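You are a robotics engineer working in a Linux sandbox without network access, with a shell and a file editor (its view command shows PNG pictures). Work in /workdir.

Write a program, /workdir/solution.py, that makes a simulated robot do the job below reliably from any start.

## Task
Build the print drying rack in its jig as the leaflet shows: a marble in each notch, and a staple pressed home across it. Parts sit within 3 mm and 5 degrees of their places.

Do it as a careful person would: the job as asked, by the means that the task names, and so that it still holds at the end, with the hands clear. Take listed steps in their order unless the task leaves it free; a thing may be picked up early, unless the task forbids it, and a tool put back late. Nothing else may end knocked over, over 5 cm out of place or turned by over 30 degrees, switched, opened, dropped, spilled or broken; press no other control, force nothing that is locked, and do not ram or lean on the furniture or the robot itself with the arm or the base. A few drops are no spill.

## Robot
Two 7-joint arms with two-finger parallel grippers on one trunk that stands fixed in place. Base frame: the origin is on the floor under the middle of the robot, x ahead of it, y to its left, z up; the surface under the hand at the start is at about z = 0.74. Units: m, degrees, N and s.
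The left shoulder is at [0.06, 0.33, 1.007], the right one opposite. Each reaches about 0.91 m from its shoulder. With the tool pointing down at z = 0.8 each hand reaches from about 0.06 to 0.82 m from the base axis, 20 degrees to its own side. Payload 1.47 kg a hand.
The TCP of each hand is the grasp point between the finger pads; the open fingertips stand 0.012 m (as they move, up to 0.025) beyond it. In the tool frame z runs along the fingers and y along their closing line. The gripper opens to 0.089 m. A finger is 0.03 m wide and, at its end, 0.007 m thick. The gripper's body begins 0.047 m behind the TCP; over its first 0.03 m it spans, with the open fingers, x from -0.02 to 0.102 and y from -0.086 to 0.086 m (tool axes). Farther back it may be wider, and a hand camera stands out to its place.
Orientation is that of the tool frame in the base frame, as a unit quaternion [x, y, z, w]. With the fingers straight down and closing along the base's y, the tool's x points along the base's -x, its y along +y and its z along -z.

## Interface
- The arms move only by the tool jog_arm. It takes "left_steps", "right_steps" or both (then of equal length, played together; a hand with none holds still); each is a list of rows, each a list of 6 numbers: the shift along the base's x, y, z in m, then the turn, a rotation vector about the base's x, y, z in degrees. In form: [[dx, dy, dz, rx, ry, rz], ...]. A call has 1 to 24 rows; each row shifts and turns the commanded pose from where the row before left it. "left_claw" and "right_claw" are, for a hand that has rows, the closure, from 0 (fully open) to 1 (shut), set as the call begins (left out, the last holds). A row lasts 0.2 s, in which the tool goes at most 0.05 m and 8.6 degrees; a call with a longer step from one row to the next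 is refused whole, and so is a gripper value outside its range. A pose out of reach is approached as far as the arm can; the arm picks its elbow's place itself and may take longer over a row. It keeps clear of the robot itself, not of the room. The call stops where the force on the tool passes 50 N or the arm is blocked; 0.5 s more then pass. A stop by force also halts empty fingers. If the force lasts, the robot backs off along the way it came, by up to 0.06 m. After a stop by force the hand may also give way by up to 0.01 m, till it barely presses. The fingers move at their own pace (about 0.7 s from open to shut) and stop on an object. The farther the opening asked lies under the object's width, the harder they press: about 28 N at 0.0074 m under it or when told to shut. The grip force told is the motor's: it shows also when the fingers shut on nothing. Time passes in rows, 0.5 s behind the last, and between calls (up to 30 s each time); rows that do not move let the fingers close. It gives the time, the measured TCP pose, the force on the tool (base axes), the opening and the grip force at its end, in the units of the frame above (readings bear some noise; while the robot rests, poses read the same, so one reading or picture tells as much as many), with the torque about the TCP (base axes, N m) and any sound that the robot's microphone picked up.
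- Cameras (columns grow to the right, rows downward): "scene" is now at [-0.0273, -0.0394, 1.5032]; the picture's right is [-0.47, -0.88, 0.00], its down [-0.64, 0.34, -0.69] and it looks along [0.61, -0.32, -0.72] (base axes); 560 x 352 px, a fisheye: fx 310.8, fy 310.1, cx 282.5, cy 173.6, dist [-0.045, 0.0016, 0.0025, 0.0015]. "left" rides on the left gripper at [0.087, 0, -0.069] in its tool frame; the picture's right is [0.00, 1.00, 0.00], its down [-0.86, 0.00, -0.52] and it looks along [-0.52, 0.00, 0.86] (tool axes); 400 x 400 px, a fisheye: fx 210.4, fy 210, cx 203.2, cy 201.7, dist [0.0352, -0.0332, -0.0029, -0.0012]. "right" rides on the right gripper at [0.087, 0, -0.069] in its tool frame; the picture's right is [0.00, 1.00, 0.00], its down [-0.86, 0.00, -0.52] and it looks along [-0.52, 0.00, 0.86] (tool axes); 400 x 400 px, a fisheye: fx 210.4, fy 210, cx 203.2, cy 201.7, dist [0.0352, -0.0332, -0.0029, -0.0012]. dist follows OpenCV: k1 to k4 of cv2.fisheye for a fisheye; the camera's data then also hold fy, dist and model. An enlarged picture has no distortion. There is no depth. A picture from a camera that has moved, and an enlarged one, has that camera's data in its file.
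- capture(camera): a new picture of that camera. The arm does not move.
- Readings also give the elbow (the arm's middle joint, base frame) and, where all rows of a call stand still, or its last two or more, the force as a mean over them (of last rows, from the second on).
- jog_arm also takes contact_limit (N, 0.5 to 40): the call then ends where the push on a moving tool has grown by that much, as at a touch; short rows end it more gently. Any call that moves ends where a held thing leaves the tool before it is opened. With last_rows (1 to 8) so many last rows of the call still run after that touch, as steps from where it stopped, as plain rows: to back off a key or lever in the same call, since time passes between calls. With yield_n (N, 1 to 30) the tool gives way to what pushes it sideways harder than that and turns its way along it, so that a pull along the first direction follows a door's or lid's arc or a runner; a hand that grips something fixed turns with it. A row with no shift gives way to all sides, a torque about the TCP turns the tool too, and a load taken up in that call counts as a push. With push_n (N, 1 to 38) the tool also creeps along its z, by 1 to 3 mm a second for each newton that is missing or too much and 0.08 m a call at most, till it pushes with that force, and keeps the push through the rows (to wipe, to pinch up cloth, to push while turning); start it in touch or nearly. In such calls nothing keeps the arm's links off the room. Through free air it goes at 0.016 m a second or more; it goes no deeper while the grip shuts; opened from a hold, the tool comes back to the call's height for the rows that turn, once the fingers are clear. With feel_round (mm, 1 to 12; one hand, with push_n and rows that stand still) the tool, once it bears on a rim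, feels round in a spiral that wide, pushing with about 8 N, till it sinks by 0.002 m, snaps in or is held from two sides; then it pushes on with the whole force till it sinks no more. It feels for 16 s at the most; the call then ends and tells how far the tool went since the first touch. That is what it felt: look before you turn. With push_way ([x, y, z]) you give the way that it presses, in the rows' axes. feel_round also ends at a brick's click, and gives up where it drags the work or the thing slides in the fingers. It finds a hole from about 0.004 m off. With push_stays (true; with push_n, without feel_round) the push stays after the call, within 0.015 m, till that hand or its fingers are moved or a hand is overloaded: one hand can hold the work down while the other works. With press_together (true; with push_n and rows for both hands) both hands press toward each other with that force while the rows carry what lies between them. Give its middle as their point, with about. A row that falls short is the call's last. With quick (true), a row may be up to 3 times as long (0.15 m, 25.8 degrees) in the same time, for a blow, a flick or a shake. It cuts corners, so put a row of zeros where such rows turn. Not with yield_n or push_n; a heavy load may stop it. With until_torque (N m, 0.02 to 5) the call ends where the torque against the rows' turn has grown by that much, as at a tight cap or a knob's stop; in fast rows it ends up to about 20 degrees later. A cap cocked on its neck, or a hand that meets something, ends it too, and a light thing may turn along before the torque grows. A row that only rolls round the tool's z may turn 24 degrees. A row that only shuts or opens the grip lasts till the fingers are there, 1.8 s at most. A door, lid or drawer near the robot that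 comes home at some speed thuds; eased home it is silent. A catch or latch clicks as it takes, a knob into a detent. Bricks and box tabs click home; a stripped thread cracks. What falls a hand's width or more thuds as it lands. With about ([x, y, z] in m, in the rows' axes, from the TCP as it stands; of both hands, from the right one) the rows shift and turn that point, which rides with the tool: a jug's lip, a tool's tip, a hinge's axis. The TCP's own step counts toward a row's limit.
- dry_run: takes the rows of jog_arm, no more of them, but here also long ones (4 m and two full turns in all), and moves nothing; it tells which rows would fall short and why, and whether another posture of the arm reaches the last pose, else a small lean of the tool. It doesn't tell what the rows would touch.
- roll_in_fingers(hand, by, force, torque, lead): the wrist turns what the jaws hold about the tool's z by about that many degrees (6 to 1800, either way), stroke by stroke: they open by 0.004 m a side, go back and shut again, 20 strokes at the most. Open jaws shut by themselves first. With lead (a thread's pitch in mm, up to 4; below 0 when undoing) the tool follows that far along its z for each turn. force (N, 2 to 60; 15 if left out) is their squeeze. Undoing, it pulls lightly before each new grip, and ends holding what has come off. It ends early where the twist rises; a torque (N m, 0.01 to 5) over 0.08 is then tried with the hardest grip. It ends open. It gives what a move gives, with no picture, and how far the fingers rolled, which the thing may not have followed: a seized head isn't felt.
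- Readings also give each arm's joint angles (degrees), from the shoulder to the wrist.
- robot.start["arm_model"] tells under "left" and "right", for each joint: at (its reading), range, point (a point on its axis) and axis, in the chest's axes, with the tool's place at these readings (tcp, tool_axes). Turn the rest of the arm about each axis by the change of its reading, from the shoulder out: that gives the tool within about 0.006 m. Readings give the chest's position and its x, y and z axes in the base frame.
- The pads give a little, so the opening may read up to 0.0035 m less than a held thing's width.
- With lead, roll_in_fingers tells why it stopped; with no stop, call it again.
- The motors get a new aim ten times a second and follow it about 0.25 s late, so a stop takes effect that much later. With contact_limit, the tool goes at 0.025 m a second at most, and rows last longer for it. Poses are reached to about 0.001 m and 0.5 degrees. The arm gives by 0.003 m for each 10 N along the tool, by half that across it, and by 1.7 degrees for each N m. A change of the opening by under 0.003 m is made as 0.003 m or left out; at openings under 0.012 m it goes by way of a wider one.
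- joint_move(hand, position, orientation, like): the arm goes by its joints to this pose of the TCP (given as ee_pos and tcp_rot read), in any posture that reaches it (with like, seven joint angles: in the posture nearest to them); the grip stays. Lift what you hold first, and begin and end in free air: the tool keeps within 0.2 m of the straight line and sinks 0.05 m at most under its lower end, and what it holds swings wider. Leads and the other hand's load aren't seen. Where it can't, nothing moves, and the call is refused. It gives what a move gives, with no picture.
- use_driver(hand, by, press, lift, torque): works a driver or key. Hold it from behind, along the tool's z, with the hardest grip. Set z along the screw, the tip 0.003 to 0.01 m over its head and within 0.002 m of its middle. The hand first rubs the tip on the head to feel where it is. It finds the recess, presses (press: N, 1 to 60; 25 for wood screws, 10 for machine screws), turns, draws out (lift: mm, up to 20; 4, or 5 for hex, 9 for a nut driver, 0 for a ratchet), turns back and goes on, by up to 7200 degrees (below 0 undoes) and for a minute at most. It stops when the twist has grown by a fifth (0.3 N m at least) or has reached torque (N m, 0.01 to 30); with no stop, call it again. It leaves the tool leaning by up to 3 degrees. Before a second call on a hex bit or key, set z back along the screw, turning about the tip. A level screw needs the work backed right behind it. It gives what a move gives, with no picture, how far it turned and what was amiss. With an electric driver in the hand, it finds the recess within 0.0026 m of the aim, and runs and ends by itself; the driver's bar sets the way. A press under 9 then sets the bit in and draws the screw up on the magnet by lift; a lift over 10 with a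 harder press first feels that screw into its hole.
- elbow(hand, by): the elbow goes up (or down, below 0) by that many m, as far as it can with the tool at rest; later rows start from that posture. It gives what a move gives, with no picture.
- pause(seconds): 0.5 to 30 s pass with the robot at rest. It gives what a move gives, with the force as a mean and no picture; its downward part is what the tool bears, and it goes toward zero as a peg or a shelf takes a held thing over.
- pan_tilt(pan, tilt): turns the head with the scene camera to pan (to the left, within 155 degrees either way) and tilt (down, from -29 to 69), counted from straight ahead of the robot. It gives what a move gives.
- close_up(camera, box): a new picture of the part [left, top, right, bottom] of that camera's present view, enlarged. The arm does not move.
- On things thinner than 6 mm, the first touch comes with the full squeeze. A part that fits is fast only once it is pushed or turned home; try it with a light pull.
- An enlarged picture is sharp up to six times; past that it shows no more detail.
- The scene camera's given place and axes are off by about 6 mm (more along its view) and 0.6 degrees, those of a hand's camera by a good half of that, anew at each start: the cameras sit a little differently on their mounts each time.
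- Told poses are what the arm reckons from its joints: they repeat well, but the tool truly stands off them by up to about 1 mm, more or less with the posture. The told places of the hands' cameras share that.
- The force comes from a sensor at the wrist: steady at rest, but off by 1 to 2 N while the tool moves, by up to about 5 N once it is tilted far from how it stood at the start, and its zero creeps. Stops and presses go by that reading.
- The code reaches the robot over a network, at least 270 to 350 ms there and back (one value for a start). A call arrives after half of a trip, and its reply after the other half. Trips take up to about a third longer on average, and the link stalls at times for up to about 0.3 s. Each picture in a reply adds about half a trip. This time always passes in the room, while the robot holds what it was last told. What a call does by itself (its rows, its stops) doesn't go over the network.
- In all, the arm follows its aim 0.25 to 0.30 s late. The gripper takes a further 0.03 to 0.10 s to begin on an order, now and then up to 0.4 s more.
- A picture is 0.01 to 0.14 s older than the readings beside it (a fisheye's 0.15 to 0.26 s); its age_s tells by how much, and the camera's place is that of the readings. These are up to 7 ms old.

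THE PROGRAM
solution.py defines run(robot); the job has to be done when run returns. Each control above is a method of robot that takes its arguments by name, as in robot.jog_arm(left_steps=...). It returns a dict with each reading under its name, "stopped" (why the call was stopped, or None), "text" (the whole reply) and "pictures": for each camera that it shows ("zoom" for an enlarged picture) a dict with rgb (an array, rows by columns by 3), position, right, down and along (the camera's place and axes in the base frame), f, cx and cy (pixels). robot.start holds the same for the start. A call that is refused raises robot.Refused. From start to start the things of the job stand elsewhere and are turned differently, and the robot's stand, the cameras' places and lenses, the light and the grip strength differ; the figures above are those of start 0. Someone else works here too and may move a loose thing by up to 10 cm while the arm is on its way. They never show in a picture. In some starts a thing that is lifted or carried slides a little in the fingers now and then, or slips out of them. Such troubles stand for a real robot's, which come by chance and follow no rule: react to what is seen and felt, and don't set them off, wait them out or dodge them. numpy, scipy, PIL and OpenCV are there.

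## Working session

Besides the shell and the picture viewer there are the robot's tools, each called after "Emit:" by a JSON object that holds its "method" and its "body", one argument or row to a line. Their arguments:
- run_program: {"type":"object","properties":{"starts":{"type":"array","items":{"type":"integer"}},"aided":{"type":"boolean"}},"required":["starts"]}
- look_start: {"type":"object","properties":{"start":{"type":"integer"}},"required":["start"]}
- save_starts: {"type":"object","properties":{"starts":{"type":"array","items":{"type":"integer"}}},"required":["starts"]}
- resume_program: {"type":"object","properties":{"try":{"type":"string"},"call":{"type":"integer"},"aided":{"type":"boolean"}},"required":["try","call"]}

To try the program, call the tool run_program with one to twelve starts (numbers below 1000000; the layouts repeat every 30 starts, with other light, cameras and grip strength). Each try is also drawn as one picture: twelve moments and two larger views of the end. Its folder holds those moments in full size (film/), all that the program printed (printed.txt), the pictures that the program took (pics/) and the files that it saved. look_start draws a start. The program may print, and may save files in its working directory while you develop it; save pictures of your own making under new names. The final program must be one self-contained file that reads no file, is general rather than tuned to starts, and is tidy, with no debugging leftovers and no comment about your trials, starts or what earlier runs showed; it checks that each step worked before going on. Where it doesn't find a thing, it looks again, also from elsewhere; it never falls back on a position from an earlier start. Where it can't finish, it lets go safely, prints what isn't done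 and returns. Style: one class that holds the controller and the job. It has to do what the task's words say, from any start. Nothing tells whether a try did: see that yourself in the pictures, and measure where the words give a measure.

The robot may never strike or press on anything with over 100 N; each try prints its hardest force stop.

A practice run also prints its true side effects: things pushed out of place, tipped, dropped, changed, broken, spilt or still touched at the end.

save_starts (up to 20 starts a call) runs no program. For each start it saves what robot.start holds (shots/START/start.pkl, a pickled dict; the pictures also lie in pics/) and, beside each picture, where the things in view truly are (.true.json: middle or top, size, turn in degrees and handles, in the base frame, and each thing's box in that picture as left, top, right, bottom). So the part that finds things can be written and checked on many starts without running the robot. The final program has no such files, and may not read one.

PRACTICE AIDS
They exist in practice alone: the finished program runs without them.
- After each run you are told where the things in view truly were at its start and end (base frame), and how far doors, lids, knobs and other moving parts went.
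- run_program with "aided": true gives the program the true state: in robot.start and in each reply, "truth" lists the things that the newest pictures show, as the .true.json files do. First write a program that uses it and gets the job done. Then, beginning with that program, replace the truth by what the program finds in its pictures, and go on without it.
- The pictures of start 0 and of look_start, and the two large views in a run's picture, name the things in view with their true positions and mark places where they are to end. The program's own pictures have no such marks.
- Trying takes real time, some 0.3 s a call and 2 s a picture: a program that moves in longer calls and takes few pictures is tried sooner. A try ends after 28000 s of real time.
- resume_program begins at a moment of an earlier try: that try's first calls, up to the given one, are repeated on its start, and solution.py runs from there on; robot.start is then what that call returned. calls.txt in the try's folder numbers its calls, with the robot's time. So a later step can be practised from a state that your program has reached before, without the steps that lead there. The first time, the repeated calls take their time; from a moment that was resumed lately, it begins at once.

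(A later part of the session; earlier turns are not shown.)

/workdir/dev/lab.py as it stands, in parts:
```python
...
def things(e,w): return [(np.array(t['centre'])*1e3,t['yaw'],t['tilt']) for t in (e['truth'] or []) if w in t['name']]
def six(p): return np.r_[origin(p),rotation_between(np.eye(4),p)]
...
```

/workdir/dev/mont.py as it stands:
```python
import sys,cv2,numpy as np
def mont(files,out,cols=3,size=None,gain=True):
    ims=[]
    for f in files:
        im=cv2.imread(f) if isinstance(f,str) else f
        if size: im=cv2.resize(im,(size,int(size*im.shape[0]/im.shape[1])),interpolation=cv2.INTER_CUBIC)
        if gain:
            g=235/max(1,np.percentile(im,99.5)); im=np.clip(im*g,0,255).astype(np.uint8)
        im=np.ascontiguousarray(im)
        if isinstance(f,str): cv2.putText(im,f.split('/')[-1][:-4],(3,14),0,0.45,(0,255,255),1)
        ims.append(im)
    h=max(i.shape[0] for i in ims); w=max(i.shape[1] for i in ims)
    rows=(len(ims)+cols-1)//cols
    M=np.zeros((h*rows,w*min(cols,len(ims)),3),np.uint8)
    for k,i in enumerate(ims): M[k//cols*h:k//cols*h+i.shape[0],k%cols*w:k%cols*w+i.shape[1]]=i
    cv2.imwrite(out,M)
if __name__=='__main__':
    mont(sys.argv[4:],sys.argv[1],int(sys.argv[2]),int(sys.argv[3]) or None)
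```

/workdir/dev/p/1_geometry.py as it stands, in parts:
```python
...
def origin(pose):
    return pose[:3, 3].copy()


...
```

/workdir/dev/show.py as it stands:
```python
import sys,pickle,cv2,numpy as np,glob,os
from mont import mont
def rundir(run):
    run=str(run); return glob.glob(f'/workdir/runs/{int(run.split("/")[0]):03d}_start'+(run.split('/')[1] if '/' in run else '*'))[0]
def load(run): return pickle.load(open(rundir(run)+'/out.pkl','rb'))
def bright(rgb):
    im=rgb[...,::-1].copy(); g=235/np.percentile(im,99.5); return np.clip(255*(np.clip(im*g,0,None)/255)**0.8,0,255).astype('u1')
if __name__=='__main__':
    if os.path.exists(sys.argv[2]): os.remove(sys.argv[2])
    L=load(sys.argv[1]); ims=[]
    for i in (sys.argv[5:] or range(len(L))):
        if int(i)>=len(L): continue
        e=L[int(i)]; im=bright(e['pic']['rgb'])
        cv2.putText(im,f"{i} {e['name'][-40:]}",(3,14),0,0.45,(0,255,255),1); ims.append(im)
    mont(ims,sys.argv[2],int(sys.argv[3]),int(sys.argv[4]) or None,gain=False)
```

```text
truly, at the start (base frame, m): notched rail middle [0.438, -0.183, 0.753], turned -80.0 degrees; blue marble middle [0.614, -0.121, 0.75], turned 91.0 degrees; blue marble middle [0.328, -0.177, 0.75], turned 1.0 degrees; blue marble middle [0.461, -0.324, 0.75], turned 22.0 degrees; wire staple middle [0.45, -0.005, 0.757], turned -90.0 degrees; wire staple middle [0.495, -0.005, 0.757], turned -90.0 degrees; wire staple middle [0.54, -0.005, 0.757], turned -90.0 degrees; blue bundle middle [0.515, 0.105, 0.748], turned 0.0 degrees; white sample box right front ear middle [0.428, 0.187, 0.741], turned to -0.0 degrees (shut 90.0, open 0.0); white sample box right side middle [0.515, 0.187, 0.741], turned to 0.0 degrees (shut 90.0, open 0.0); white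 sample box right back ear middle [0.603, 0.187, 0.741], turned to 0.0 degrees (shut 90.0, open 0.0); white sample box right lid wing middle [0.689, 0.199, 0.741], turned to 0.0 degrees (shut 90.0, open 0.0); white sample box front wall middle [0.427, 0.34, 0.741], turned to -0.0 degrees (shut 90.0, open 0.0); white sample box middle [0.515, 0.34, 0.741], turned -90.0 degrees; white sample box wall top middle [0.397, 0.34, 0.741], turned to -0.0 degrees (shut 90.0, open 0.0); drying rack leaflet middle [0.783, -0.133, 0.873], turned -101.0 degrees
truly, at the end (base frame, m): notched rail middle [0.535, -0.205, 0.762], turned -90.0 degrees; blue marble middle [0.533, -0.203, 0.763], turned 167.0 degrees; blue marble middle [0.534, -0.278, 0.763], turned 1.0 degrees; blue marble middle [0.533, -0.126, 0.763], turned 115.0 degrees; wire staple middle [0.532, -0.281, 0.768], turned -90.0 degrees; wire staple middle [0.532, -0.205, 0.768], turned -90.0 degrees; wire staple middle [0.532, -0.129, 0.768], turned -90.0 degrees; drying rack leaflet middle [0.783, -0.133, 0.873], turned -101.0 degrees; white sample box inner wall middle [0.368, 0.34, 0.741], turned to -0.0 degrees (shut 90.0, open 0.0); white sample box wall top middle [0.397, 0.34, 0.741], turned to -0.0 degrees (shut 90.0, open 0.0); white sample box front wall middle [0.427, 0.34, 0.741], turned to -0.0 degrees (shut 90.0, open 0.0); white sample box right front ear middle [0.428, 0.187, 0.741], turned to -0.0 degrees (shut 90.0, open 0.0); blue bundle middle [0.515, 0.105, 0.748], turned 0.0 degrees; white sample box middle [0.515, 0.34, 0.741], turned -90.0 degrees; white sample box right side middle [0.515, 0.187, 0.741], turned to 0.0 degrees (shut 90.0, open 0.0); white sample box left front ear middle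 [0.428, 0.493, 0.741], turned to -0.0 degrees (shut 90.0, open 0.0)
truly, parts that move: white sample box right front ear turns from 90 (shut) to 0 (open) degrees: -0 at the start, -0 to -0 on the way, -0 at the end; white sample box right side turns from 90 (shut) to 0 (open) degrees: 0 at the start, 0 to 0 on the way, 0 at the end; white sample box right back ear turns from 90 (shut) to 0 (open) degrees: 0 at the start, 0 to 0 on the way, 0 at the end; white sample box right lid wing turns from 90 (shut) to 0 (open) degrees: 0 at the start, 0 to 0 on the way, 0 at the end; white sample box front wall turns from 90 (shut) to 0 (open) degrees: -0 at the start, -0 to -0 on the way, -0 at the end; white sample box wall top turns from 90 (shut) to 0 (open) degrees: -0 at the start, -0 to -0 on the way, -0 at the end; white sample box inner wall turns from 90 (shut) to 0 (open) degrees: -0 at the start, -0 to -0 on the way, -0 at the end; white sample box left front ear turns from 90 (shut) to 0 (open) degrees: -0 at the start, -0 to -0 on the way, -0 at the end
195;419.6

start 81: the program ran to its end; ended at 454 s after 214 calls; force stops 0; side effects: none; picture: runs/024_start81/film.png
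truly, at the start (base frame, m): notched rail middle [0.4, -0.247, 0.753], turned 88.0 degrees; blue marble middle [0.339, -0.188, 0.75], turned 28.0 degrees; blue marble middle [0.525, -0.159, 0.759], turned -132.0 degrees; blue marble middle [0.467, -0.303, 0.75], turned -161.0 degrees; wire staple middle [0.45, -0.005, 0.757], turned -90.0 degrees; wire staple middle [0.54, -0.005, 0.757], turned -90.0 degrees; blue bundle middle [0.515, 0.105, 0.748], turned 0.0 degrees; white sample box right front ear middle [0.428, 0.187, 0.741], turned to -0.0 degrees (shut 90.0, open 0.0); white sample box right side middle [0.515, 0.187, 0.741], turned to 0.0 degrees (shut 90.0, open 0.0); drying rack leaflet middle [0.777, -0.2, 0.873], turned -108.0 degrees; white sample box right back ear middle [0.603, 0.187, 0.741], turned to 0.0 degrees (shut 90.0, open 0.0); white sample box wall top middle [0.397, 0.34, 0.741], turned to -0.0 degrees (shut 90.0, open 0.0); white sample box inner wall middle [0.368, 0.34, 0.741], turned to -0.0 degrees (shut 90.0, open 0.0); white sample box front wall middle [0.427, 0.34, 0.741], turned to -0.0 degrees (shut 90.0, open 0.0)
truly, at the end (base frame, m): notched rail middle [0.535, -0.205, 0.762], turned -90.0 degrees; blue marble middle [0.534, -0.278, 0.763], turned 28.0 degrees; blue marble middle [0.533, -0.201, 0.763], turned -134.0 degrees; blue marble middle [0.534, -0.125, 0.763], turned -71.0 degrees; wire staple middle [0.532, -0.281, 0.768], turned -90.0 degrees; wire staple middle [0.532, -0.205, 0.768], turned -90.0 degrees; wire staple middle [0.532, -0.129, 0.768], turned -89.0 degrees; drying rack leaflet middle [0.777, -0.2, 0.873], turned -108.0 degrees; white sample box inner wall middle [0.368, 0.34, 0.741],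 turned to -0.0 degrees (shut 90.0, open 0.0); white sample box wall top middle [0.397, 0.34, 0.741], turned to -0.0 degrees (shut 90.0, open 0.0); white sample box front wall middle [0.427, 0.34, 0.741], turned to -0.0 degrees (shut 90.0, open 0.0); white sample box right front ear middle [0.428, 0.187, 0.741], turned to -0.0 degrees (shut 90.0, open 0.0); blue bundle middle [0.515, 0.105, 0.748], turned 0.0 degrees; white sample box middle [0.515, 0.34, 0.741], turned -90.0 degrees; white sample box right side middle [0.515, 0.187, 0.741], turned to 0.0 degrees (shut 90.0, open 0.0); white sample box left front ear middle [0.428, 0.493, 0.741], turned to -0.0 degrees (shut 90.0, open 0.0)
truly, parts that move: white sample box right front ear turns from 90 (shut) to 0 (open) degrees: -0 at the start, -0 to -0 on the way, -0 at the end; white sample box right side turns from 90 (shut) to 0 (open) degrees: 0 at the start, 0 to 0 on the way, 0 at the end; white sample box right back ear turns from 90 (shut) to 0 (open) degrees: 0 at the start, 0 to 0 on the way, 0 at the end; white sample box wall top turns from 90 (shut) to 0 (open) degrees: -0 at the start, -0 to -0 on the way, -0 at the end; white sample box inner wall turns from 90 (shut) to 0 (open) degrees: -0 at the start, -0 to -0 on the way, -0 at the end; white sample box front wall turns from 90 (shut) to 0 (open) degrees: -0 at the start, -0 to -0 on the way, -0 at the end; white sample box left front ear turns from 90 (shut) to 0 (open) degrees: -0 at the start, -0 to -0 on the way, -0 at the end; white sample box back wall turns from 90 (shut) to 0 (open) degrees: -0 at the start, -0 to -0 on the way, -0 at the end
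214;453.4

start 82: the program ran to its end; ended at 428 s after 194 calls; force stops 0; side effects: none; picture: runs/024_start82/film.png
truly, at the start (base frame, m): notched rail middle [0.408, -0.122, 0.753], turned -88.0 degrees; blue marble middle [0.651, -0.354, 0.75], turned -52.0 degrees; blue marble middle [0.486, -0.265, 0.75], turned 161.0 degrees; blue marble middle [0.558, -0.459, 0.764], turned -112.0 degrees; wire staple middle [0.5, -0.055, 0.757], turned -90.0 degrees; wire staple middle [0.545, -0.055, 0.757], turned -90.0 degrees; blue bundle middle [0.565, 0.055, 0.748], turned 0.0 degrees; white sample box right front ear middle [0.478, 0.137, 0.741], turned to -0.0 degrees (shut 90.0, open 0.0); white sample box right side middle [0.565, 0.137, 0.741], turned to 0.0 degrees (shut 90.0, open 0.0); white sample box right back ear middle [0.653, 0.137, 0.741], turned to 0.0 degrees (shut 90.0, open 0.0); white sample box right lid wing middle [0.74, 0.149, 0.741], turned to 0.0 degrees (shut 90.0, open 0.0); white sample box front wall middle [0.477, 0.29, 0.741], turned to -0.0 degrees (shut 90.0, open 0.0); white sample box middle [0.565, 0.29, 0.741], turned -90.0 degrees; white sample box wall top middle [0.447, 0.29, 0.741], turned to -0.0 degrees (shut 90.0, open 0.0); white sample box inner wall middle [0.418, 0.29, 0.741], turned to -0.0 degrees (shut 90.0, open 0.0); white sample box back wall middle [0.654, 0.29, 0.741], turned to -0.0 degrees (shut 90.0, open 0.0)
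truly, at the end (base frame, m): notched rail middle [0.585, -0.256, 0.762], turned -90.0 degrees; blue marble middle [0.584, -0.176, 0.763], turned -141.0 degrees; blue marble middle [0.583, -0.252, 0.763], turned 161.0 degrees; blue marble middle [0.583, -0.329, 0.763], turned -37.0 degrees; wire staple middle [0.582, -0.332, 0.768], turned -90.0 degrees; wire staple middle [0.582, -0.256, 0.768], turned -90.0 degrees; wire staple middle [0.581, -0.18, 0.768], turned -90.0 degrees; drying rack leaflet middle [0.842, -0.294, 0.873], turned -100.0 degrees; white sample box inner wall middle [0.418, 0.29, 0.741], turned to -0.0 degrees (shut 90.0, open 0.0); white sample box wall top middle [0.447, 0.29, 0.741], turned to -0.0 degrees (shut 90.0, open 0.0); white sample box front wall middle [0.477, 0.29, 0.741], turned to -0.0 degrees (shut 90.0, open 0.0); blue bundle middle [0.565, 0.055, 0.748], turned 0.0 degrees; white sample box right front ear middle [0.478, 0.137, 0.741], turned to -0.0 degrees (shut 90.0, open 0.0); white sample box middle [0.565, 0.29, 0.741], turned -90.0 degrees; white sample box left front ear middle [0.478, 0.443, 0.741], turned to -0.0 degrees (shut 90.0, open 0.0); white sample box right side middle [0.565, 0.137, 0.741], turned to 0.0 degrees (shut 90.0, open 0.0)
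truly, parts that move: white sample box right front ear turns from 90 (shut) to 0 (open) degrees: -0 at the start, -0 to -0 on the way, -0 at the end; white sample box right side turns from 90 (shut) to 0 (open) degrees: 0 at the start, 0 to 0 on the way, 0 at the end; white sample box right back ear turns from 90 (shut) to 0 (open) degrees: 0 at the start, 0 to 0 on the way, 0 at the end; white sample box right lid wing turns from 90 (shut) to 0 (open) degrees: 0 at the start, 0 to 0 on the way, 0 at the end; white sample box front wall turns from 90 (shut) to 0 (open) degrees: -0 at the start, -0 to -0 on the way, -0 at the end; white sample box wall top turns from 90 (shut) to 0 (open) degrees: -0 at the start, -0 to -0 on the way, -0 at the end; white sample box inner wall turns from 90 (shut) to 0 (open) degrees: -0 at the start, -0 to -0 on the way, -0 at the end; white sample box back wall turns from 90 (shut) to 0 (open) degrees: -0 at the start, -0 to -0 on the way, -0 at the end
194;428.2

start 83: the program ran to its end; ended at 446 s after 196 calls; force stops 0; side effects: none; picture: runs/024_start83/film.png
truly, at the start (base frame, m): notched rail middle [0.489, -0.238, 0.753], turned -95.0 degrees; blue marble middle [0.618, -0.495, 0.75], turned 142.0 degrees; blue marble middle [0.529, -0.505, 0.75], turned -42.0 degrees; blue marble middle [0.384, -0.205, 0.75], turned -174.0 degrees; wire staple middle [0.5, -0.055, 0.757], turned -90.0 degrees; wire staple middle [0.545, -0.055, 0.757], turned -90.0 degrees; wire staple middle [0.59, -0.055, 0.757], turned -90.0 degrees; blue bundle middle [0.565, 0.055, 0.748], turned 0.0 degrees; white sample box right front ear middle [0.478, 0.137, 0.741], turned to -0.0 degrees (shut 90.0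, open 0.0); white sample box right side middle [0.565, 0.137, 0.741], turned to 0.0 degrees (shut 90.0, open 0.0); white sample box right back ear middle [0.653, 0.137, 0.741], turned to 0.0 degrees (shut 90.0, open 0.0); white sample box right lid wing middle [0.739, 0.149, 0.741], turned to 0.0 degrees (shut 90.0, open 0.0); white sample box front wall middle [0.477, 0.29, 0.741], turned to -0.0 degrees (shut 90.0, open 0.0); white sample box wall top middle [0.447, 0.29, 0.741], turned to -0.0 degrees (shut 90.0, open 0.0); white sample box middle [0.565, 0.29, 0.741], turned -90.0 degrees; white sample box inner wall middle [0.418, 0.29, 0.741], turned to -0.0 degrees (shut 90.0, open 0.0)
truly, at the end (base frame, m): notched rail middle [0.586, -0.255, 0.762], turned -90.0 degrees; blue marble middle [0.584, -0.177, 0.763], turned -37.0 degrees; blue marble middle [0.584, -0.252, 0.763], turned 124.0 degrees; blue marble middle [0.584, -0.328, 0.763], turned -174.0 degrees; wire staple middle [0.583, -0.331, 0.768], turned -90.0 degrees; wire staple middle [0.583, -0.255, 0.768], turned -90.0 degrees; wire staple middle [0.583, -0.179, 0.768], turned -90.0 degrees; drying rack leaflet middle [0.818, -0.293, 0.873], turned -82.0 degrees; white sample box inner wall middle [0.418, 0.29, 0.741], turned to -0.0 degrees (shut 90.0, open 0.0); white sample box wall top middle [0.447, 0.29, 0.741], turned to -0.0 degrees (shut 90.0, open 0.0); white sample box front wall middle [0.477, 0.29, 0.741], turned to -0.0 degrees (shut 90.0, open 0.0); blue bundle middle [0.565, 0.055, 0.748], turned 0.0 degrees; white sample box right front ear middle [0.478, 0.137, 0.741], turned to -0.0 degrees (shut 90.0, open 0.0); white sample box middle [0.565, 0.29, 0.741], turned -90.0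 degrees; white sample box left front ear middle [0.478, 0.443, 0.741], turned to -0.0 degrees (shut 90.0, open 0.0); white sample box right side middle [0.565, 0.137, 0.741], turned to 0.0 degrees (shut 90.0, open 0.0)
truly, parts that move: white sample box right front ear turns from 90 (shut) to 0 (open) degrees: -0 at the start, -0 to -0 on the way, -0 at the end; white sample box right side turns from 90 (shut) to 0 (open) degrees: 0 at the start, 0 to 0 on the way, 0 at the end; white sample box right back ear turns from 90 (shut) to 0 (open) degrees: 0 at the start, 0 to 0 on the way, 0 at the end; white sample box right lid wing turns from 90 (shut) to 0 (open) degrees: 0 at the start, 0 to 0 on the way, 0 at the end; white sample box front wall turns from 90 (shut) to 0 (open) degrees: -0 at the start, -0 to -0 on the way, -0 at the end; white sample box wall top turns from 90 (shut) to 0 (open) degrees: -0 at the start, -0 to -0 on the way, -0 at the end; white sample box inner wall turns from 90 (shut) to 0 (open) degrees: -0 at the start, -0 to -0 on the way, -0 at the end; white sample box left front ear turns from 90 (shut) to 0 (open) degrees: -0 at the start, -0 to -0 on the way, -0 at the end
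196;445.6

start 85: the program ran to its end; ended at 461 s after 205 calls; force stops 0; side effects: none; picture: runs/024_start85/film.png
truly, at the start (base frame, m): notched rail middle [0.385, -0.319, 0.753], turned 90.0 degrees; blue marble middle [0.609, -0.312, 0.75], turned -150.0 degrees; blue marble middle [0.623, -0.467, 0.75], turned -80.0 degrees; blue marble middle [0.61, -0.396, 0.75], turned 156.0 degrees; wire staple middle [0.495, -0.105, 0.757], turned -90.0 degrees; wire staple middle [0.54, -0.105, 0.757], turned -90.0 degrees; blue bundle middle [0.515, 0.005, 0.748], turned 0.0 degrees; white sample box right front ear middle [0.428, 0.087, 0.741], turned to -0.0 degrees (shut 90.0, open 0.0); white sample box right side middle [0.515, 0.087, 0.741], turned to 0.0 degrees (shut 90.0, open 0.0); white sample box right back ear middle [0.603, 0.087, 0.741], turned to 0.0 degrees (shut 90.0, open 0.0); white sample box wall top middle [0.397, 0.24, 0.741], turned to -0.0 degrees (shut 90.0, open 0.0); white sample box inner wall middle [0.368, 0.24, 0.741], turned to -0.0 degrees (shut 90.0, open 0.0); white sample box front wall middle [0.427, 0.24, 0.741], turned to -0.0 degrees (shut 90.0, open 0.0); white sample box middle [0.515, 0.24, 0.741], turned -90.0 degrees; white sample box right lid wing middle [0.69, 0.099, 0.741], turned to 0.0 degrees (shut 90.0, open 0.0)
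truly, at the end (base frame, m): notched rail middle [0.535, -0.305, 0.762], turned -90.0 degrees; blue marble middle [0.534, -0.225, 0.763], turned -60.0 degrees; blue marble middle [0.533, -0.378, 0.763], turned -80.0 degrees; blue marble middle [0.534, -0.302, 0.763], turned -114.0 degrees; wire staple middle [0.532, -0.381, 0.768], turned -90.0 degrees; wire staple middle [0.532, -0.305, 0.768], turned -90.0 degrees; wire staple middle [0.532, -0.229, 0.768], turned -90.0 degrees; drying rack leaflet middle [0.799, -0.31, 0.873], turned -78.0 degrees; white sample box inner wall middle [0.368, 0.24, 0.741], turned to -0.0 degrees (shut 90.0, open 0.0); white sample box wall top middle [0.397, 0.24, 0.741], turned to -0.0 degrees (shut 90.0, open 0.0); white sample box front wall middle [0.427, 0.24, 0.741], turned to -0.0 degrees (shut 90.0, open 0.0); blue bundle middle [0.515, 0.005, 0.748], turned 0.0 degrees; white sample box left front ear middle [0.428, 0.393, 0.741], turned to -0.0 degrees (shut 90.0, open 0.0); white sample box middle [0.515, 0.24, 0.741], turned -90.0 degrees; white sample box left side middle [0.515, 0.393, 0.741], turned to 0.0 degrees (shut 90.0, open 0.0); white sample box right front ear middle [0.428, 0.087, 0.741], turned to -0.0 degrees (shut 90.0, open 0.0)
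truly, parts that move: white sample box right front ear turns from 90 (shut) to 0 (open) degrees: -0 at the start, -0 to -0 on the way, -0 at the end; white sample box right side turns from 90 (shut) to 0 (open) degrees: 0 at the start, 0 to 0 on the way, 0 at the end; white sample box right back ear turns from 90 (shut) to 0 (open) degrees: 0 at the start, 0 to 0 on the way, 0 at the end; white sample box wall top turns from 90 (shut) to 0 (open) degrees: -0 at the start, -0 to -0 on the way, -0 at the end; white sample box inner wall turns from 90 (shut) to 0 (open) degrees: -0 at the start, -0 to -0 on the way, -0 at the end; white sample box front wall turns from 90 (shut) to 0 (open) degrees: -0 at the start, -0 to -0 on the way, -0 at the end; white sample box right lid wing turns from 90 (shut) to 0 (open) degrees: 0 at the start, 0 to 0 on the way, 0 at the end; white sample box left front ear turns from 90 (shut) to 0 (open) degrees: -0 at the start, -0 to -0 on the way, -0 at the end
205;461.1;the fingers met something beside the rail

start 86: the program ran to its end; ended at 485 s after 231 calls; force stops 0; side effects: none; picture: runs/024_start86/film.png
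truly, at the start (base frame, m): notched rail middle [0.429, -0.242, 0.753], turned -90.0 degrees; blue marble middle [0.575, -0.178, 0.759], turned -92.0 degrees; blue marble middle [0.641, -0.375, 0.75], turned -171.0 degrees; blue marble middle [0.523, -0.252, 0.75], turned 119.0 degrees; wire staple middle [0.5, -0.005, 0.757], turned -90.0 degrees; blue bundle middle [0.565, 0.105, 0.748], turned 0.0 degrees; white sample box right front ear middle [0.478, 0.187, 0.741], turned to -0.0 degrees (shut 90.0, open 0.0); white sample box right side middle [0.565, 0.187, 0.741], turned to 0.0 degrees (shut 90.0, open 0.0); white sample box right back ear middle [0.653, 0.187, 0.741], turned to 0.0 degrees (shut 90.0, open 0.0); white sample box wall top middle [0.447, 0.34, 0.741], turned to -0.0 degrees (shut 90.0, open 0.0); white sample box front wall middle [0.477, 0.34, 0.741], turned to -0.0 degrees (shut 90.0, open 0.0); white sample box inner wall middle [0.418, 0.34, 0.741], turned to -0.0 degrees (shut 90.0, open 0.0); white sample box middle [0.565, 0.34, 0.741], turned -90.0 degrees; white sample box right lid wing middle [0.739, 0.199, 0.741], turned to 0.0 degrees (shut 90.0, open 0.0); white sample box back wall middle [0.653, 0.34, 0.741], turned to -0.0 degrees (shut 90.0, open 0.0)
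truly, at the end (base frame, m): notched rail middle [0.585, -0.205, 0.762], turned -90.0 degrees; blue marble middle [0.584, -0.278, 0.763], turned -93.0 degrees; blue marble middle [0.583, -0.202, 0.763], turned 129.0 degrees; blue marble middle [0.584, -0.127, 0.763], turned -150.0 degrees; wire staple middle [0.582, -0.281, 0.768], turned -89.0 degrees; wire staple middle [0.582, -0.205, 0.768], turned -90.0 degrees; wire staple middle [0.582, -0.129, 0.768], turned -90.0 degrees; drying rack leaflet middle [0.845, -0.212, 0.873], turned -91.0 degrees; white sample box inner wall middle [0.418, 0.34, 0.741], turned to -0.0 degrees (shut 90.0, open 0.0); white sample box wall top middle [0.447, 0.34, 0.741], turned to -0.0 degrees (shut 90.0, open 0.0); white sample box front wall middle [0.477, 0.34, 0.741], turned to -0.0 degrees (shut 90.0, open 0.0); white sample box right front ear middle [0.478, 0.187, 0.741], turned to -0.0 degrees (shut 90.0, open 0.0); blue bundle middle [0.565, 0.105, 0.748], turned 0.0 degrees; white sample box middle [0.565, 0.34, 0.741], turned -90.0 degrees; white sample box right side middle [0.565, 0.187, 0.741], turned to 0.0 degrees (shut 90.0, open 0.0); white sample box left front ear middle [0.478, 0.493, 0.741], turned to -0.0 degrees (shut 90.0, open 0.0)
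truly, parts that move: white sample box right front ear turns from 90 (shut) to 0 (open) degrees: -0 at the start, -0 to -0 on the way, -0 at the end; white sample box right side turns from 90 (shut) to 0 (open) degrees: 0 at the start, 0 to 0 on the way, 0 at the end; white sample box right back ear turns from 90 (shut) to 0 (open) degrees: 0 at the start, 0 to 0 on the way, 0 at the end; white sample box wall top turns from 90 (shut) to 0 (open) degrees: -0 at the start, -0 to -0 on the way, -0 at the end; white sample box front wall turns from 90 (shut) to 0 (open) degrees: -0 at the start, -0 to -0 on the way, -0 at the end; white sample box inner wall turns from 90 (shut) to 0 (open) degrees: -0 at the start, -0 to -0 on the way, -0 at the end; white sample box right lid wing turns from 90 (shut) to 0 (open) degrees: 0 at the start, 0 to 0 on the way, 0 at the end; white sample box back wall turns from 90 (shut) to 0 (open) degrees: -0 at the start, -0 to -0 on the way, -0 at the end
231;484.6

start 87: the program ran to its end; ended at 440 s after 198 calls; force stops 0; side effects: none; picture: runs/024_start87/film.png
truly, at the start (base frame, m): notched rail middle [0.458, -0.245, 0.753], turned -84.0 degrees; blue marble middle [0.669, -0.22, 0.75], turned -167.0 degrees; blue marble middle [0.52, -0.184, 0.75], turned 81.0 degrees; blue marble middle [0.494, -0.385, 0.75], turned 17.0 degrees; wire staple middle [0.5, -0.055, 0.757], turned -90.0 degrees; wire staple middle [0.545, -0.055, 0.757], turned -90.0 degrees; wire staple middle [0.59, -0.055, 0.757], turned -90.0 degrees; blue bundle middle [0.565, 0.055, 0.748], turned 0.0 degrees; white sample box right side middle [0.565, 0.137, 0.741], turned to 0.0 degrees (shut 90.0, open 0.0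); white sample box right front ear middle [0.478, 0.137, 0.741], turned to -0.0 degrees (shut 90.0, open 0.0); white sample box right back ear middle [0.653, 0.137, 0.741], turned to 0.0 degrees (shut 90.0, open 0.0); white sample box middle [0.565, 0.29, 0.741], turned -90.0 degrees; white sample box front wall middle [0.477, 0.29, 0.741], turned to -0.0 degrees (shut 90.0, open 0.0); white sample box right lid wing middle [0.74, 0.149, 0.741], turned to 0.0 degrees (shut 90.0, open 0.0); white sample box wall top middle [0.447, 0.29, 0.741], turned to -0.0 degrees (shut 90.0, open 0.0); white sample box back wall middle [0.654, 0.29, 0.741], turned to -0.0 degrees (shut 90.0, open 0.0)
truly, at the end (base frame, m): notched rail middle [0.585, -0.255, 0.762], turned -90.0 degrees; blue marble middle [0.583, -0.252, 0.763], turned -167.0 degrees; blue marble middle [0.583, -0.178, 0.763], turned 170.0 degrees; blue marble middle [0.583, -0.329, 0.763], turned 17.0 degrees; wire staple middle [0.582, -0.331, 0.768], turned -90.0 degrees; wire staple middle [0.582, -0.255, 0.768], turned -90.0 degrees; wire staple middle [0.582, -0.179, 0.768], turned -90.0 degrees; drying rack leaflet middle [0.84, -0.283, 0.873], turned -83.0 degrees; white sample box inner wall middle [0.418, 0.29, 0.741], turned to -0.0 degrees (shut 90.0, open 0.0); white sample box wall top middle [0.447, 0.29, 0.741], turned to -0.0 degrees (shut 90.0, open 0.0); white sample box front wall middle [0.477, 0.29, 0.741], turned to -0.0 degrees (shut 90.0, open 0.0); blue bundle middle [0.565, 0.055, 0.748], turned 0.0 degrees; white sample box right front ear middle [0.478, 0.137, 0.741], turned to -0.0 degrees (shut 90.0, open 0.0); white sample box middle [0.565, 0.29, 0.741], turned -90.0 degrees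; white sample box left front ear middle [0.478, 0.443, 0.741], turned to -0.0 degrees (shut 90.0, open 0.0); white sample box right side middle [0.565, 0.137, 0.741], turned to 0.0 degrees (shut 90.0, open 0.0)
truly, parts that move: white sample box right side turns from 90 (shut) to 0 (open) degrees: 0 at the start, 0 to 0 on the way, 0 at the end; white sample box right front ear turns from 90 (shut) to 0 (open) degrees: -0 at the start, -0 to -0 on the way, -0 at the end; white sample box right back ear turns from 90 (shut) to 0 (open) degrees: 0 at the start, 0 to 0 on the way, 0 at the end; white sample box front wall turns from 90 (shut) to 0 (open) degrees: -0 at the start, -0 to -0 on the way, -0 at the end; white sample box right lid wing turns from 90 (shut) to 0 (open) degrees: 0 at the start, 0 to 0 on the way, 0 at the end; white sample box wall top turns from 90 (shut) to 0 (open) degrees: -0 at the start, -0 to -0 on the way, -0 at the end; white sample box back wall turns from 90 (shut) to 0 (open) degrees: -0 at the start, -0 to -0 on the way, -0 at the end; white sample box inner wall turns from 90 (shut) to 0 (open) degrees: -0 at the start, -0 to -0 on the way, -0 at the end
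198;440.1

start 88: the program ran to its end; ended at 436 s after 196 calls; force stops 0; side effects: none; picture: runs/024_start88/film.png
truly, at the start (base frame, m): notched rail middle [0.488, -0.186, 0.753], turned -95.0 degrees; blue marble middle [0.637, -0.416, 0.75], turned -121.0 degrees; blue marble middle [0.393, -0.134, 0.75], turned 84.0 degrees; blue marble middle [0.455, -0.431, 0.75], turned 132.0 degrees; wire staple middle [0.5, -0.005, 0.757], turned -90.0 degrees; wire staple middle [0.545, -0.005, 0.757], turned -90.0 degrees; wire staple middle [0.59, -0.005, 0.757], turned -90.0 degrees; white sample box right front ear middle [0.478, 0.187, 0.741], turned to -0.0 degrees (shut 90.0, open 0.0); blue bundle middle [0.565, 0.105, 0.748], turned 0.0 degrees; white sample box right side middle [0.565, 0.187, 0.741], turned to 0.0 degrees (shut 90.0, open 0.0); white sample box right back ear middle [0.653, 0.187, 0.741], turned to 0.0 degrees (shut 90.0, open 0.0); white sample box wall top middle [0.447, 0.34, 0.741], turned to -0.0 degrees (shut 90.0, open 0.0); white sample box front wall middle [0.477, 0.34, 0.741], turned to -0.0 degrees (shut 90.0, open 0.0); white sample box inner wall middle [0.418, 0.34, 0.741], turned to -0.0 degrees (shut 90.0, open 0.0); white sample box middle [0.565, 0.34, 0.741], turned -90.0 degrees; white sample box right lid wing middle [0.74, 0.199, 0.741], turned to 0.0 degrees (shut 90.0, open 0.0)
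truly, at the end (base frame, m): notched rail middle [0.585, -0.204, 0.762], turned -90.0 degrees; blue marble middle [0.582, -0.125, 0.763], turned -31.0 degrees; blue marble middle [0.583, -0.278, 0.763], turned 84.0 degrees; blue marble middle [0.583, -0.202, 0.763], turned -3.0 degrees; wire staple middle [0.582, -0.28, 0.768], turned -90.0 degrees; wire staple middle [0.582, -0.204, 0.768], turned -90.0 degrees; wire staple middle [0.582, -0.128, 0.768], turned -90.0 degrees; drying rack leaflet middle [0.832, -0.172, 0.873], turned -102.0 degrees; white sample box inner wall middle [0.418, 0.34, 0.741], turned to -0.0 degrees (shut 90.0, open 0.0); white sample box wall top middle [0.447, 0.34, 0.741], turned to -0.0 degrees (shut 90.0, open 0.0); white sample box front wall middle [0.477, 0.34, 0.741], turned to -0.0 degrees (shut 90.0, open 0.0); white sample box right front ear middle [0.478, 0.187, 0.741], turned to -0.0 degrees (shut 90.0, open 0.0); blue bundle middle [0.565, 0.105, 0.748], turned 0.0 degrees; white sample box middle [0.565, 0.34, 0.741], turned -90.0 degrees; white sample box right side middle [0.565, 0.187, 0.741], turned to 0.0 degrees (shut 90.0, open 0.0); white sample box left front ear middle [0.478, 0.493, 0.741], turned to -0.0 degrees (shut 90.0, open 0.0)
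truly, parts that move: white sample box right front ear turns from 90 (shut) to 0 (open) degrees: -0 at the start, -0 to -0 on the way, -0 at the end; white sample box right side turns from 90 (shut) to 0 (open) degrees: 0 at the start, 0 to 0 on the way, 0 at the end; white sample box right back ear turns from 90 (shut) to 0 (open) degrees: 0 at the start, 0 to 0 on the way, 0 at the end; white sample box wall top turns from 90 (shut) to 0 (open) degrees: -0 at the start, -0 to -0 on the way, -0 at the end; white sample box front wall turns from 90 (shut) to 0 (open) degrees: -0 at the start, -0 to -0 on the way, -0 at the end; white sample box inner wall turns from 90 (shut) to 0 (open) degrees: -0 at the start, -0 to -0 on the way, -0 at the end; white sample box right lid wing turns from 90 (shut) to 0 (open) degrees: 0 at the start, 0 to 0 on the way, 0 at the end; white sample box left front ear turns from 90 (shut) to 0 (open) degrees: -0 at the start, -0 to -0 on the way, -0 at the end
196;435.5

start 89: the program ran to its end; ended at 467 s after 201 calls; force stops 0; side effects: none; picture: runs/024_start89/film.png
truly, at the start (base frame, m): notched rail middle [0.507, -0.22, 0.753], turned 63.0 degrees; blue marble middle [0.458, -0.371, 0.75], turned -160.0 degrees; blue marble middle [0.698, -0.243, 0.75], turned -154.0 degrees; wire staple middle [0.64, -0.005, 0.757], turned -90.0 degrees; white sample box right front ear middle [0.528, 0.187, 0.741], turned to -0.0 degrees (shut 90.0, open 0.0); blue bundle middle [0.615, 0.105, 0.748], turned 0.0 degrees; white sample box inner wall middle [0.468, 0.34, 0.741], turned to -0.0 degrees (shut 90.0, open 0.0); white sample box right side middle [0.615, 0.187, 0.741], turned to 0.0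 degrees (shut 90.0, open 0.0); white sample box wall top middle [0.497, 0.34, 0.741], turned to -0.0 degrees (shut 90.0, open 0.0); white sample box front wall middle [0.527, 0.34, 0.741], turned to -0.0 degrees (shut 90.0, open 0.0)
truly, at the end (base frame, m): notched rail middle [0.634, -0.205, 0.762], turned -90.0 degrees; blue marble middle [0.632, -0.279, 0.763], turned -160.0 degrees; blue marble middle [0.633, -0.203, 0.763], turned -49.0 degrees; blue marble middle [0.631, -0.126, 0.763], turned -64.0 degrees; wire staple middle [0.632, -0.281, 0.768], turned -90.0 degrees; wire staple middle [0.631, -0.205, 0.768], turned -90.0 degrees; wire staple middle [0.631, -0.129, 0.768], turned -90.0 degrees; drying rack leaflet middle [0.891, -0.2, 0.873], turned -100.0 degrees; white sample box inner wall middle [0.468, 0.34, 0.741], turned to -0.0 degrees (shut 90.0, open 0.0); blue bundle middle [0.615, 0.105, 0.748], turned 0.0 degrees; white sample box wall top middle [0.497, 0.34, 0.741], turned to -0.0 degrees (shut 90.0, open 0.0); white sample box front wall middle [0.527, 0.34, 0.741], turned to -0.0 degrees (shut 90.0, open 0.0); white sample box right front ear middle [0.528, 0.187, 0.741], turned to -0.0 degrees (shut 90.0, open 0.0); white sample box middle [0.615, 0.34, 0.741], turned -90.0 degrees; white sample box right side middle [0.615, 0.187, 0.741], turned to 0.0 degrees (shut 90.0, open 0.0); white sample box left front ear middle [0.528, 0.493, 0.741], turned to -0.0 degrees (shut 90.0, open 0.0)
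truly, parts that move: white sample box right front ear turns from 90 (shut) to 0 (open) degrees: -0 at the start, -0 to -0 on the way, -0 at the end; white sample box inner wall turns from 90 (shut) to 0 (open) degrees: -0 at the start, -0 to -0 on the way, -0 at the end; white sample box right side turns from 90 (shut) to 0 (open) degrees: 0 at the start, 0 to 0 on the way, 0 at the end; white sample box wall top turns from 90 (shut) to 0 (open) degrees: -0 at the start, -0 to -0 on the way, -0 at the end; white sample box front wall turns from 90 (shut) to 0 (open) degrees: -0 at the start, -0 to -0 on the way, -0 at the end; white sample box left front ear turns from 90 (shut) to 0 (open) degrees: -0 at the start, -0 to -0 on the way, -0 at the end; white sample box right back ear turns from 90 (shut) to 0 (open) degrees: 0 at the start, 0 to 0 on the way, 0 at the end; white sample box right lid wing turns from 90 (shut) to 0 (open) degrees: 0 at the start, 0 to 0 on the way, 0 at the end
201;466.9
```

```bash
cd /workdir/dev; grep -B1 "FIT see_rail" ../runs/024_start75/log.txt | head -9 | cut -c1-170; grep "FIT find_rail" ../runs/024_start75/log.txt | sort -k4 -r | head -3; grep -n "FIT sight" ../runs/024_start75/log.txt; echo; grep -B8 -A10 SETBACK ../runs/024_start85/log.txt | grep -v find_marble | cut -c1-190
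cat > t24.py <<'EOF'
from lab import *
for d in sorted(glob.glob('../runs/02[024]_*')):
    r=d.split('/')[-1].replace('_start','/'); L=load(r); s=r
    for e in L:
        if e['name'].endswith('take_rail>see_rail>look'):
            t=things(e,'notched')[0]; c=t[0]+(0,0,13); p=e['fits'][0][2]
            s+=f" survey {(origin(e['vars']['rail'])-c).round(1)} close {(origin(p)-c).round(1)} mount {six(e['vars']['mount_error']).round(1)}"; break
    print(s)
EOF
python t24.py
```

```text
#69 pic28 seat_rail>take_rail>see_rail>look
  FIT see_rail 238 1.61 [ 3.6 -3.8 -1.4] [-2.2 -1.6 -0.3] at [ 488.9 -212.7  766.8]
--
#78 pic33 seat_rail>take_rail>see_rail>look
  FIT see_rail 238 1.63 [ 4.  -3.6 -1.9] [-1.4 -1.5 -0.2] at [ 488.7 -212.3  766.5]
--
#87 pic38 seat_rail>take_rail>see_rail>look
  FIT see_rail 238 1.6 [ 3.3 -3.5 -1.8] [-1.9 -1.5 -0.1] at [ 488.6 -212.9  766.4]
--
  FIT find_rail 238 1.64 [ 1.1  1.6 -1.7] [2.1 0.8 3. ] at [ 485.4 -216.5  768.7]
  FIT find_rail 238 1.64 [ 1.1  1.5 -2.1] [2.5 0.8 3. ] at [ 485.4 -216.4  768.4]
  FIT find_rail 238 1.64 [ 1.1  1.5 -1.9] [2.  0.6 2.9] at [ 485.4 -216.5  768.6]
15:  FIT sight 120 1.24 [ 9.2 -1.  -9.9] [ 0.4 -0.1  0.4] at [ 634.4 -226.  1001.2]
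18:  FIT sight 120 1.63 [ 9.2 -1.1 -9.8] [ 0.1 -0.3  0.2] at [ 634.4 -226.1 1001.2]
21:  FIT sight 230 1.29 [-3.6 -1.6 11.4] [ 0.2 -0.  -0.2] at [ 629.6 -209.6  751.4]
25:  FIT sight 230 1.09 [ 0.4  6.3 10.6] [ 0.6  0.7 -0.4] at [ 637.6 -213.7  750.6]
28:  FIT sight 230 0.99 [-7.7  1.9  8.3] [ 0.3  0.6 -0.4] at [ 633.2 -205.6  748.3]

#27 t50.6 seat_rail>take_rail>set_fingers [ 545.4 -315.3  990. ] F [0.1 0.3 0. ] w 67.9 0.1 
#28 t57.0 seat_rail>take_rail>travel>swing [ 384.7 -319.9  832.1] F [0.3 0.2 0.1] w 67.9 0.1 
#29 pic14 seat_rail>take_rail>see_rail>look
  FIT see_rail 238 1.83 [ 0.5  0.  -0.1] [-0.3  0.2 -0. ] at [ 384.8 -319.   765.5]
#30 t60.9 seat_rail>take_rail>approach>slide [ 385.4 -319.8  784.9] F [-0.2  0.6  2.1] w 68.4 0.4 STOP stopped in row 12 (right hand): the force on the tool changed by as much as was asked; 
SETBACK the fingers met something beside the rail
#31 t63.0 let_go>slide [ 385.1 -319.5  835. ] F [0.2 0.2 0. ] w 67.9 0.1 
#32 t69.4 seat_rail>survey>overviews>travel>swing [ 545.2 -315.4  990.4] F [0.2 0.3 0. ] w 67.9 0.0 
#33 t71.4 seat_rail>survey>overviews>set_fingers [ 545.1 -315.3  990.3] F [0.2 0.5 0. ] w 0.0 14.8 
#34 pic15 seat_rail>survey>overviews>look
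  FIT find_rail 238 1.71 [-0.9  3.7 -5.4] [ 0.2 -0.2 -0.6] at [ 345.2 -398.   764.8]
  FIT find_rail 238 0.86 [ 1.   2.2 -5.7] [-4.5  0.2 -0.7] at [ 351.2 -398.1  764.6]
  FIT find_rail 238 0.36 [-5.5  8.5  4.3] [-2.9  1.   0.4] at [ 543.4 -299.7  783.5]
  FIT find_rail 238 0.32 [11.6 -1.1 19.8] [-16.5   8.4  -1.7] at [ 536.1 -293.6  799. ]
#35 pic16 seat_rail>survey>see_marble>look_at
020/42 survey [ 0.1 -0.8  0. ] close [ 1.1 -0.1 -0.1] mount [-0.1  0.7 -2.7 -0.2  0.5  0.2]
020/43 survey [-0.4 -0.6 -0.3] close [-0.1 -0.6  0.1] mount [ 2.4  0.2  0.7 -0.3 -0.2  0.3]
020/46 survey [-0.3  0.8  0.7] close [0.2 0.8 1.3] mount [ 0.9  1.4 -2.9  0.2  0.5 -0.2]
020/50 survey [-0.1  0.4  0.3] close [ 0.6  0.4 -0.2] mount [-0.5  2.4  6.4  0.   0.5  0.1]
022/60 survey [-0.  -0.6  0.1] close [ 0.5 -0.2  0.3] mount [ 0.2 -0.5 -5.5  0.2  0.6  0. ]
022/63 survey [ 13.7 -84.6  -0.5] close [ 11.4 -94.7  -4.6] mount [ 2.4  0.7  3.2  0.2 -0.1  0.5]
022/64 survey [-0.5 -0.  -0.1] close [0.7 0.7 0.2] mount [ 3.7  1.9  5.3  0.4  0.1 -0.5]
022/65 survey [-0.5 -0.2  0.7] close [ 0.5 -0.2  0.2] mount [ 1.1 -0.6  1.3  0.2  0.1  0.1]
022/67 survey [-0.6 -1.2 -0.9] close [ 0.1 -0.6 -0.4] mount [-5.4  3.3 -2.9 -0.4  0.2  0.2]
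022/68
022/69 survey [-0.3 -0.6 -0.2] close [ 0.5 -0.4 -0.4] mount [-2.6 -0.7 -5.2  0.   0.  -0.3]
022/74 survey [ 0.4 -0.6  0.6] close [ 0.9 -0.7  0.5] mount [-2.1  0.4 -4.2 -0.4  0.5  0.2]
024/68 survey [-0.1  0.1 -0.6] close [ 0.4 -0.   0.2] mount [ 1.1  0.9 -6.7 -0.   0.5  0.1]
024/75 survey [-3.6 -1.4  2.4] close [-0.1  2.3  0.8] mount [ 1.9  3.9 11.2  1.  -0.2  0.2]
024/77 survey [-1.3  0.7  0.4] close [-0.9 -0.2 -0.2] mount [-3.8  1.5 -1.2 -0.1  0.3  0.4]
024/78 survey [ 0.  0. -0.] close [ 0.3  0.3 -0.2] mount [ 2.5  3.9 -6.8 -0.1  0.2 -0.4]
024/81 survey [ 0.3 -0.5  0.4] close [-0.2  0.   0.4] mount [-1.5  0.8  5.5 -0.   0.9  0.3]
024/82 survey [-2.1 -0.1  1. ] close [-0.4  0.2 -0.2] mount [-1.1  0.4  0.8  0.2  0.9  0.1]
024/83 survey [ 0.4 -0.1  0.2] close [ 0.6 -0.2 -0.1] mount [-1.3 -0.1 -0.   0.1 -0.   0.2]
024/85 survey [-0.2 -0.5 -0.4] close [-0.2 -0.  -0.5] mount [-1.3  3.8 -5.4 -0.1  0.3 -0.2]
024/86 survey [ 0.1 -1.1 -0.1] close [ 0.9 -0.5 -0.2] mount [1.3 1.2 2.6 0.1 0.1 0.1]
024/87 survey [0.2 0.6 0.3] close [0.8 1.2 0.4] mount [-4.3  3.  -0.7  0.3  0.6 -0.1]
024/88 survey [-1.  -0.3  1.1] close [0.1 0.1 0.1] mount [  1.3  -2.2 -10.1  -0.4   0.7   0.2]
024/89 survey [-0.6 -0.1 -0.2] close [-0.1  0.3  0.1] mount [-0.1 -0.1 -1.8 -0.   0.4  0.2]
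```

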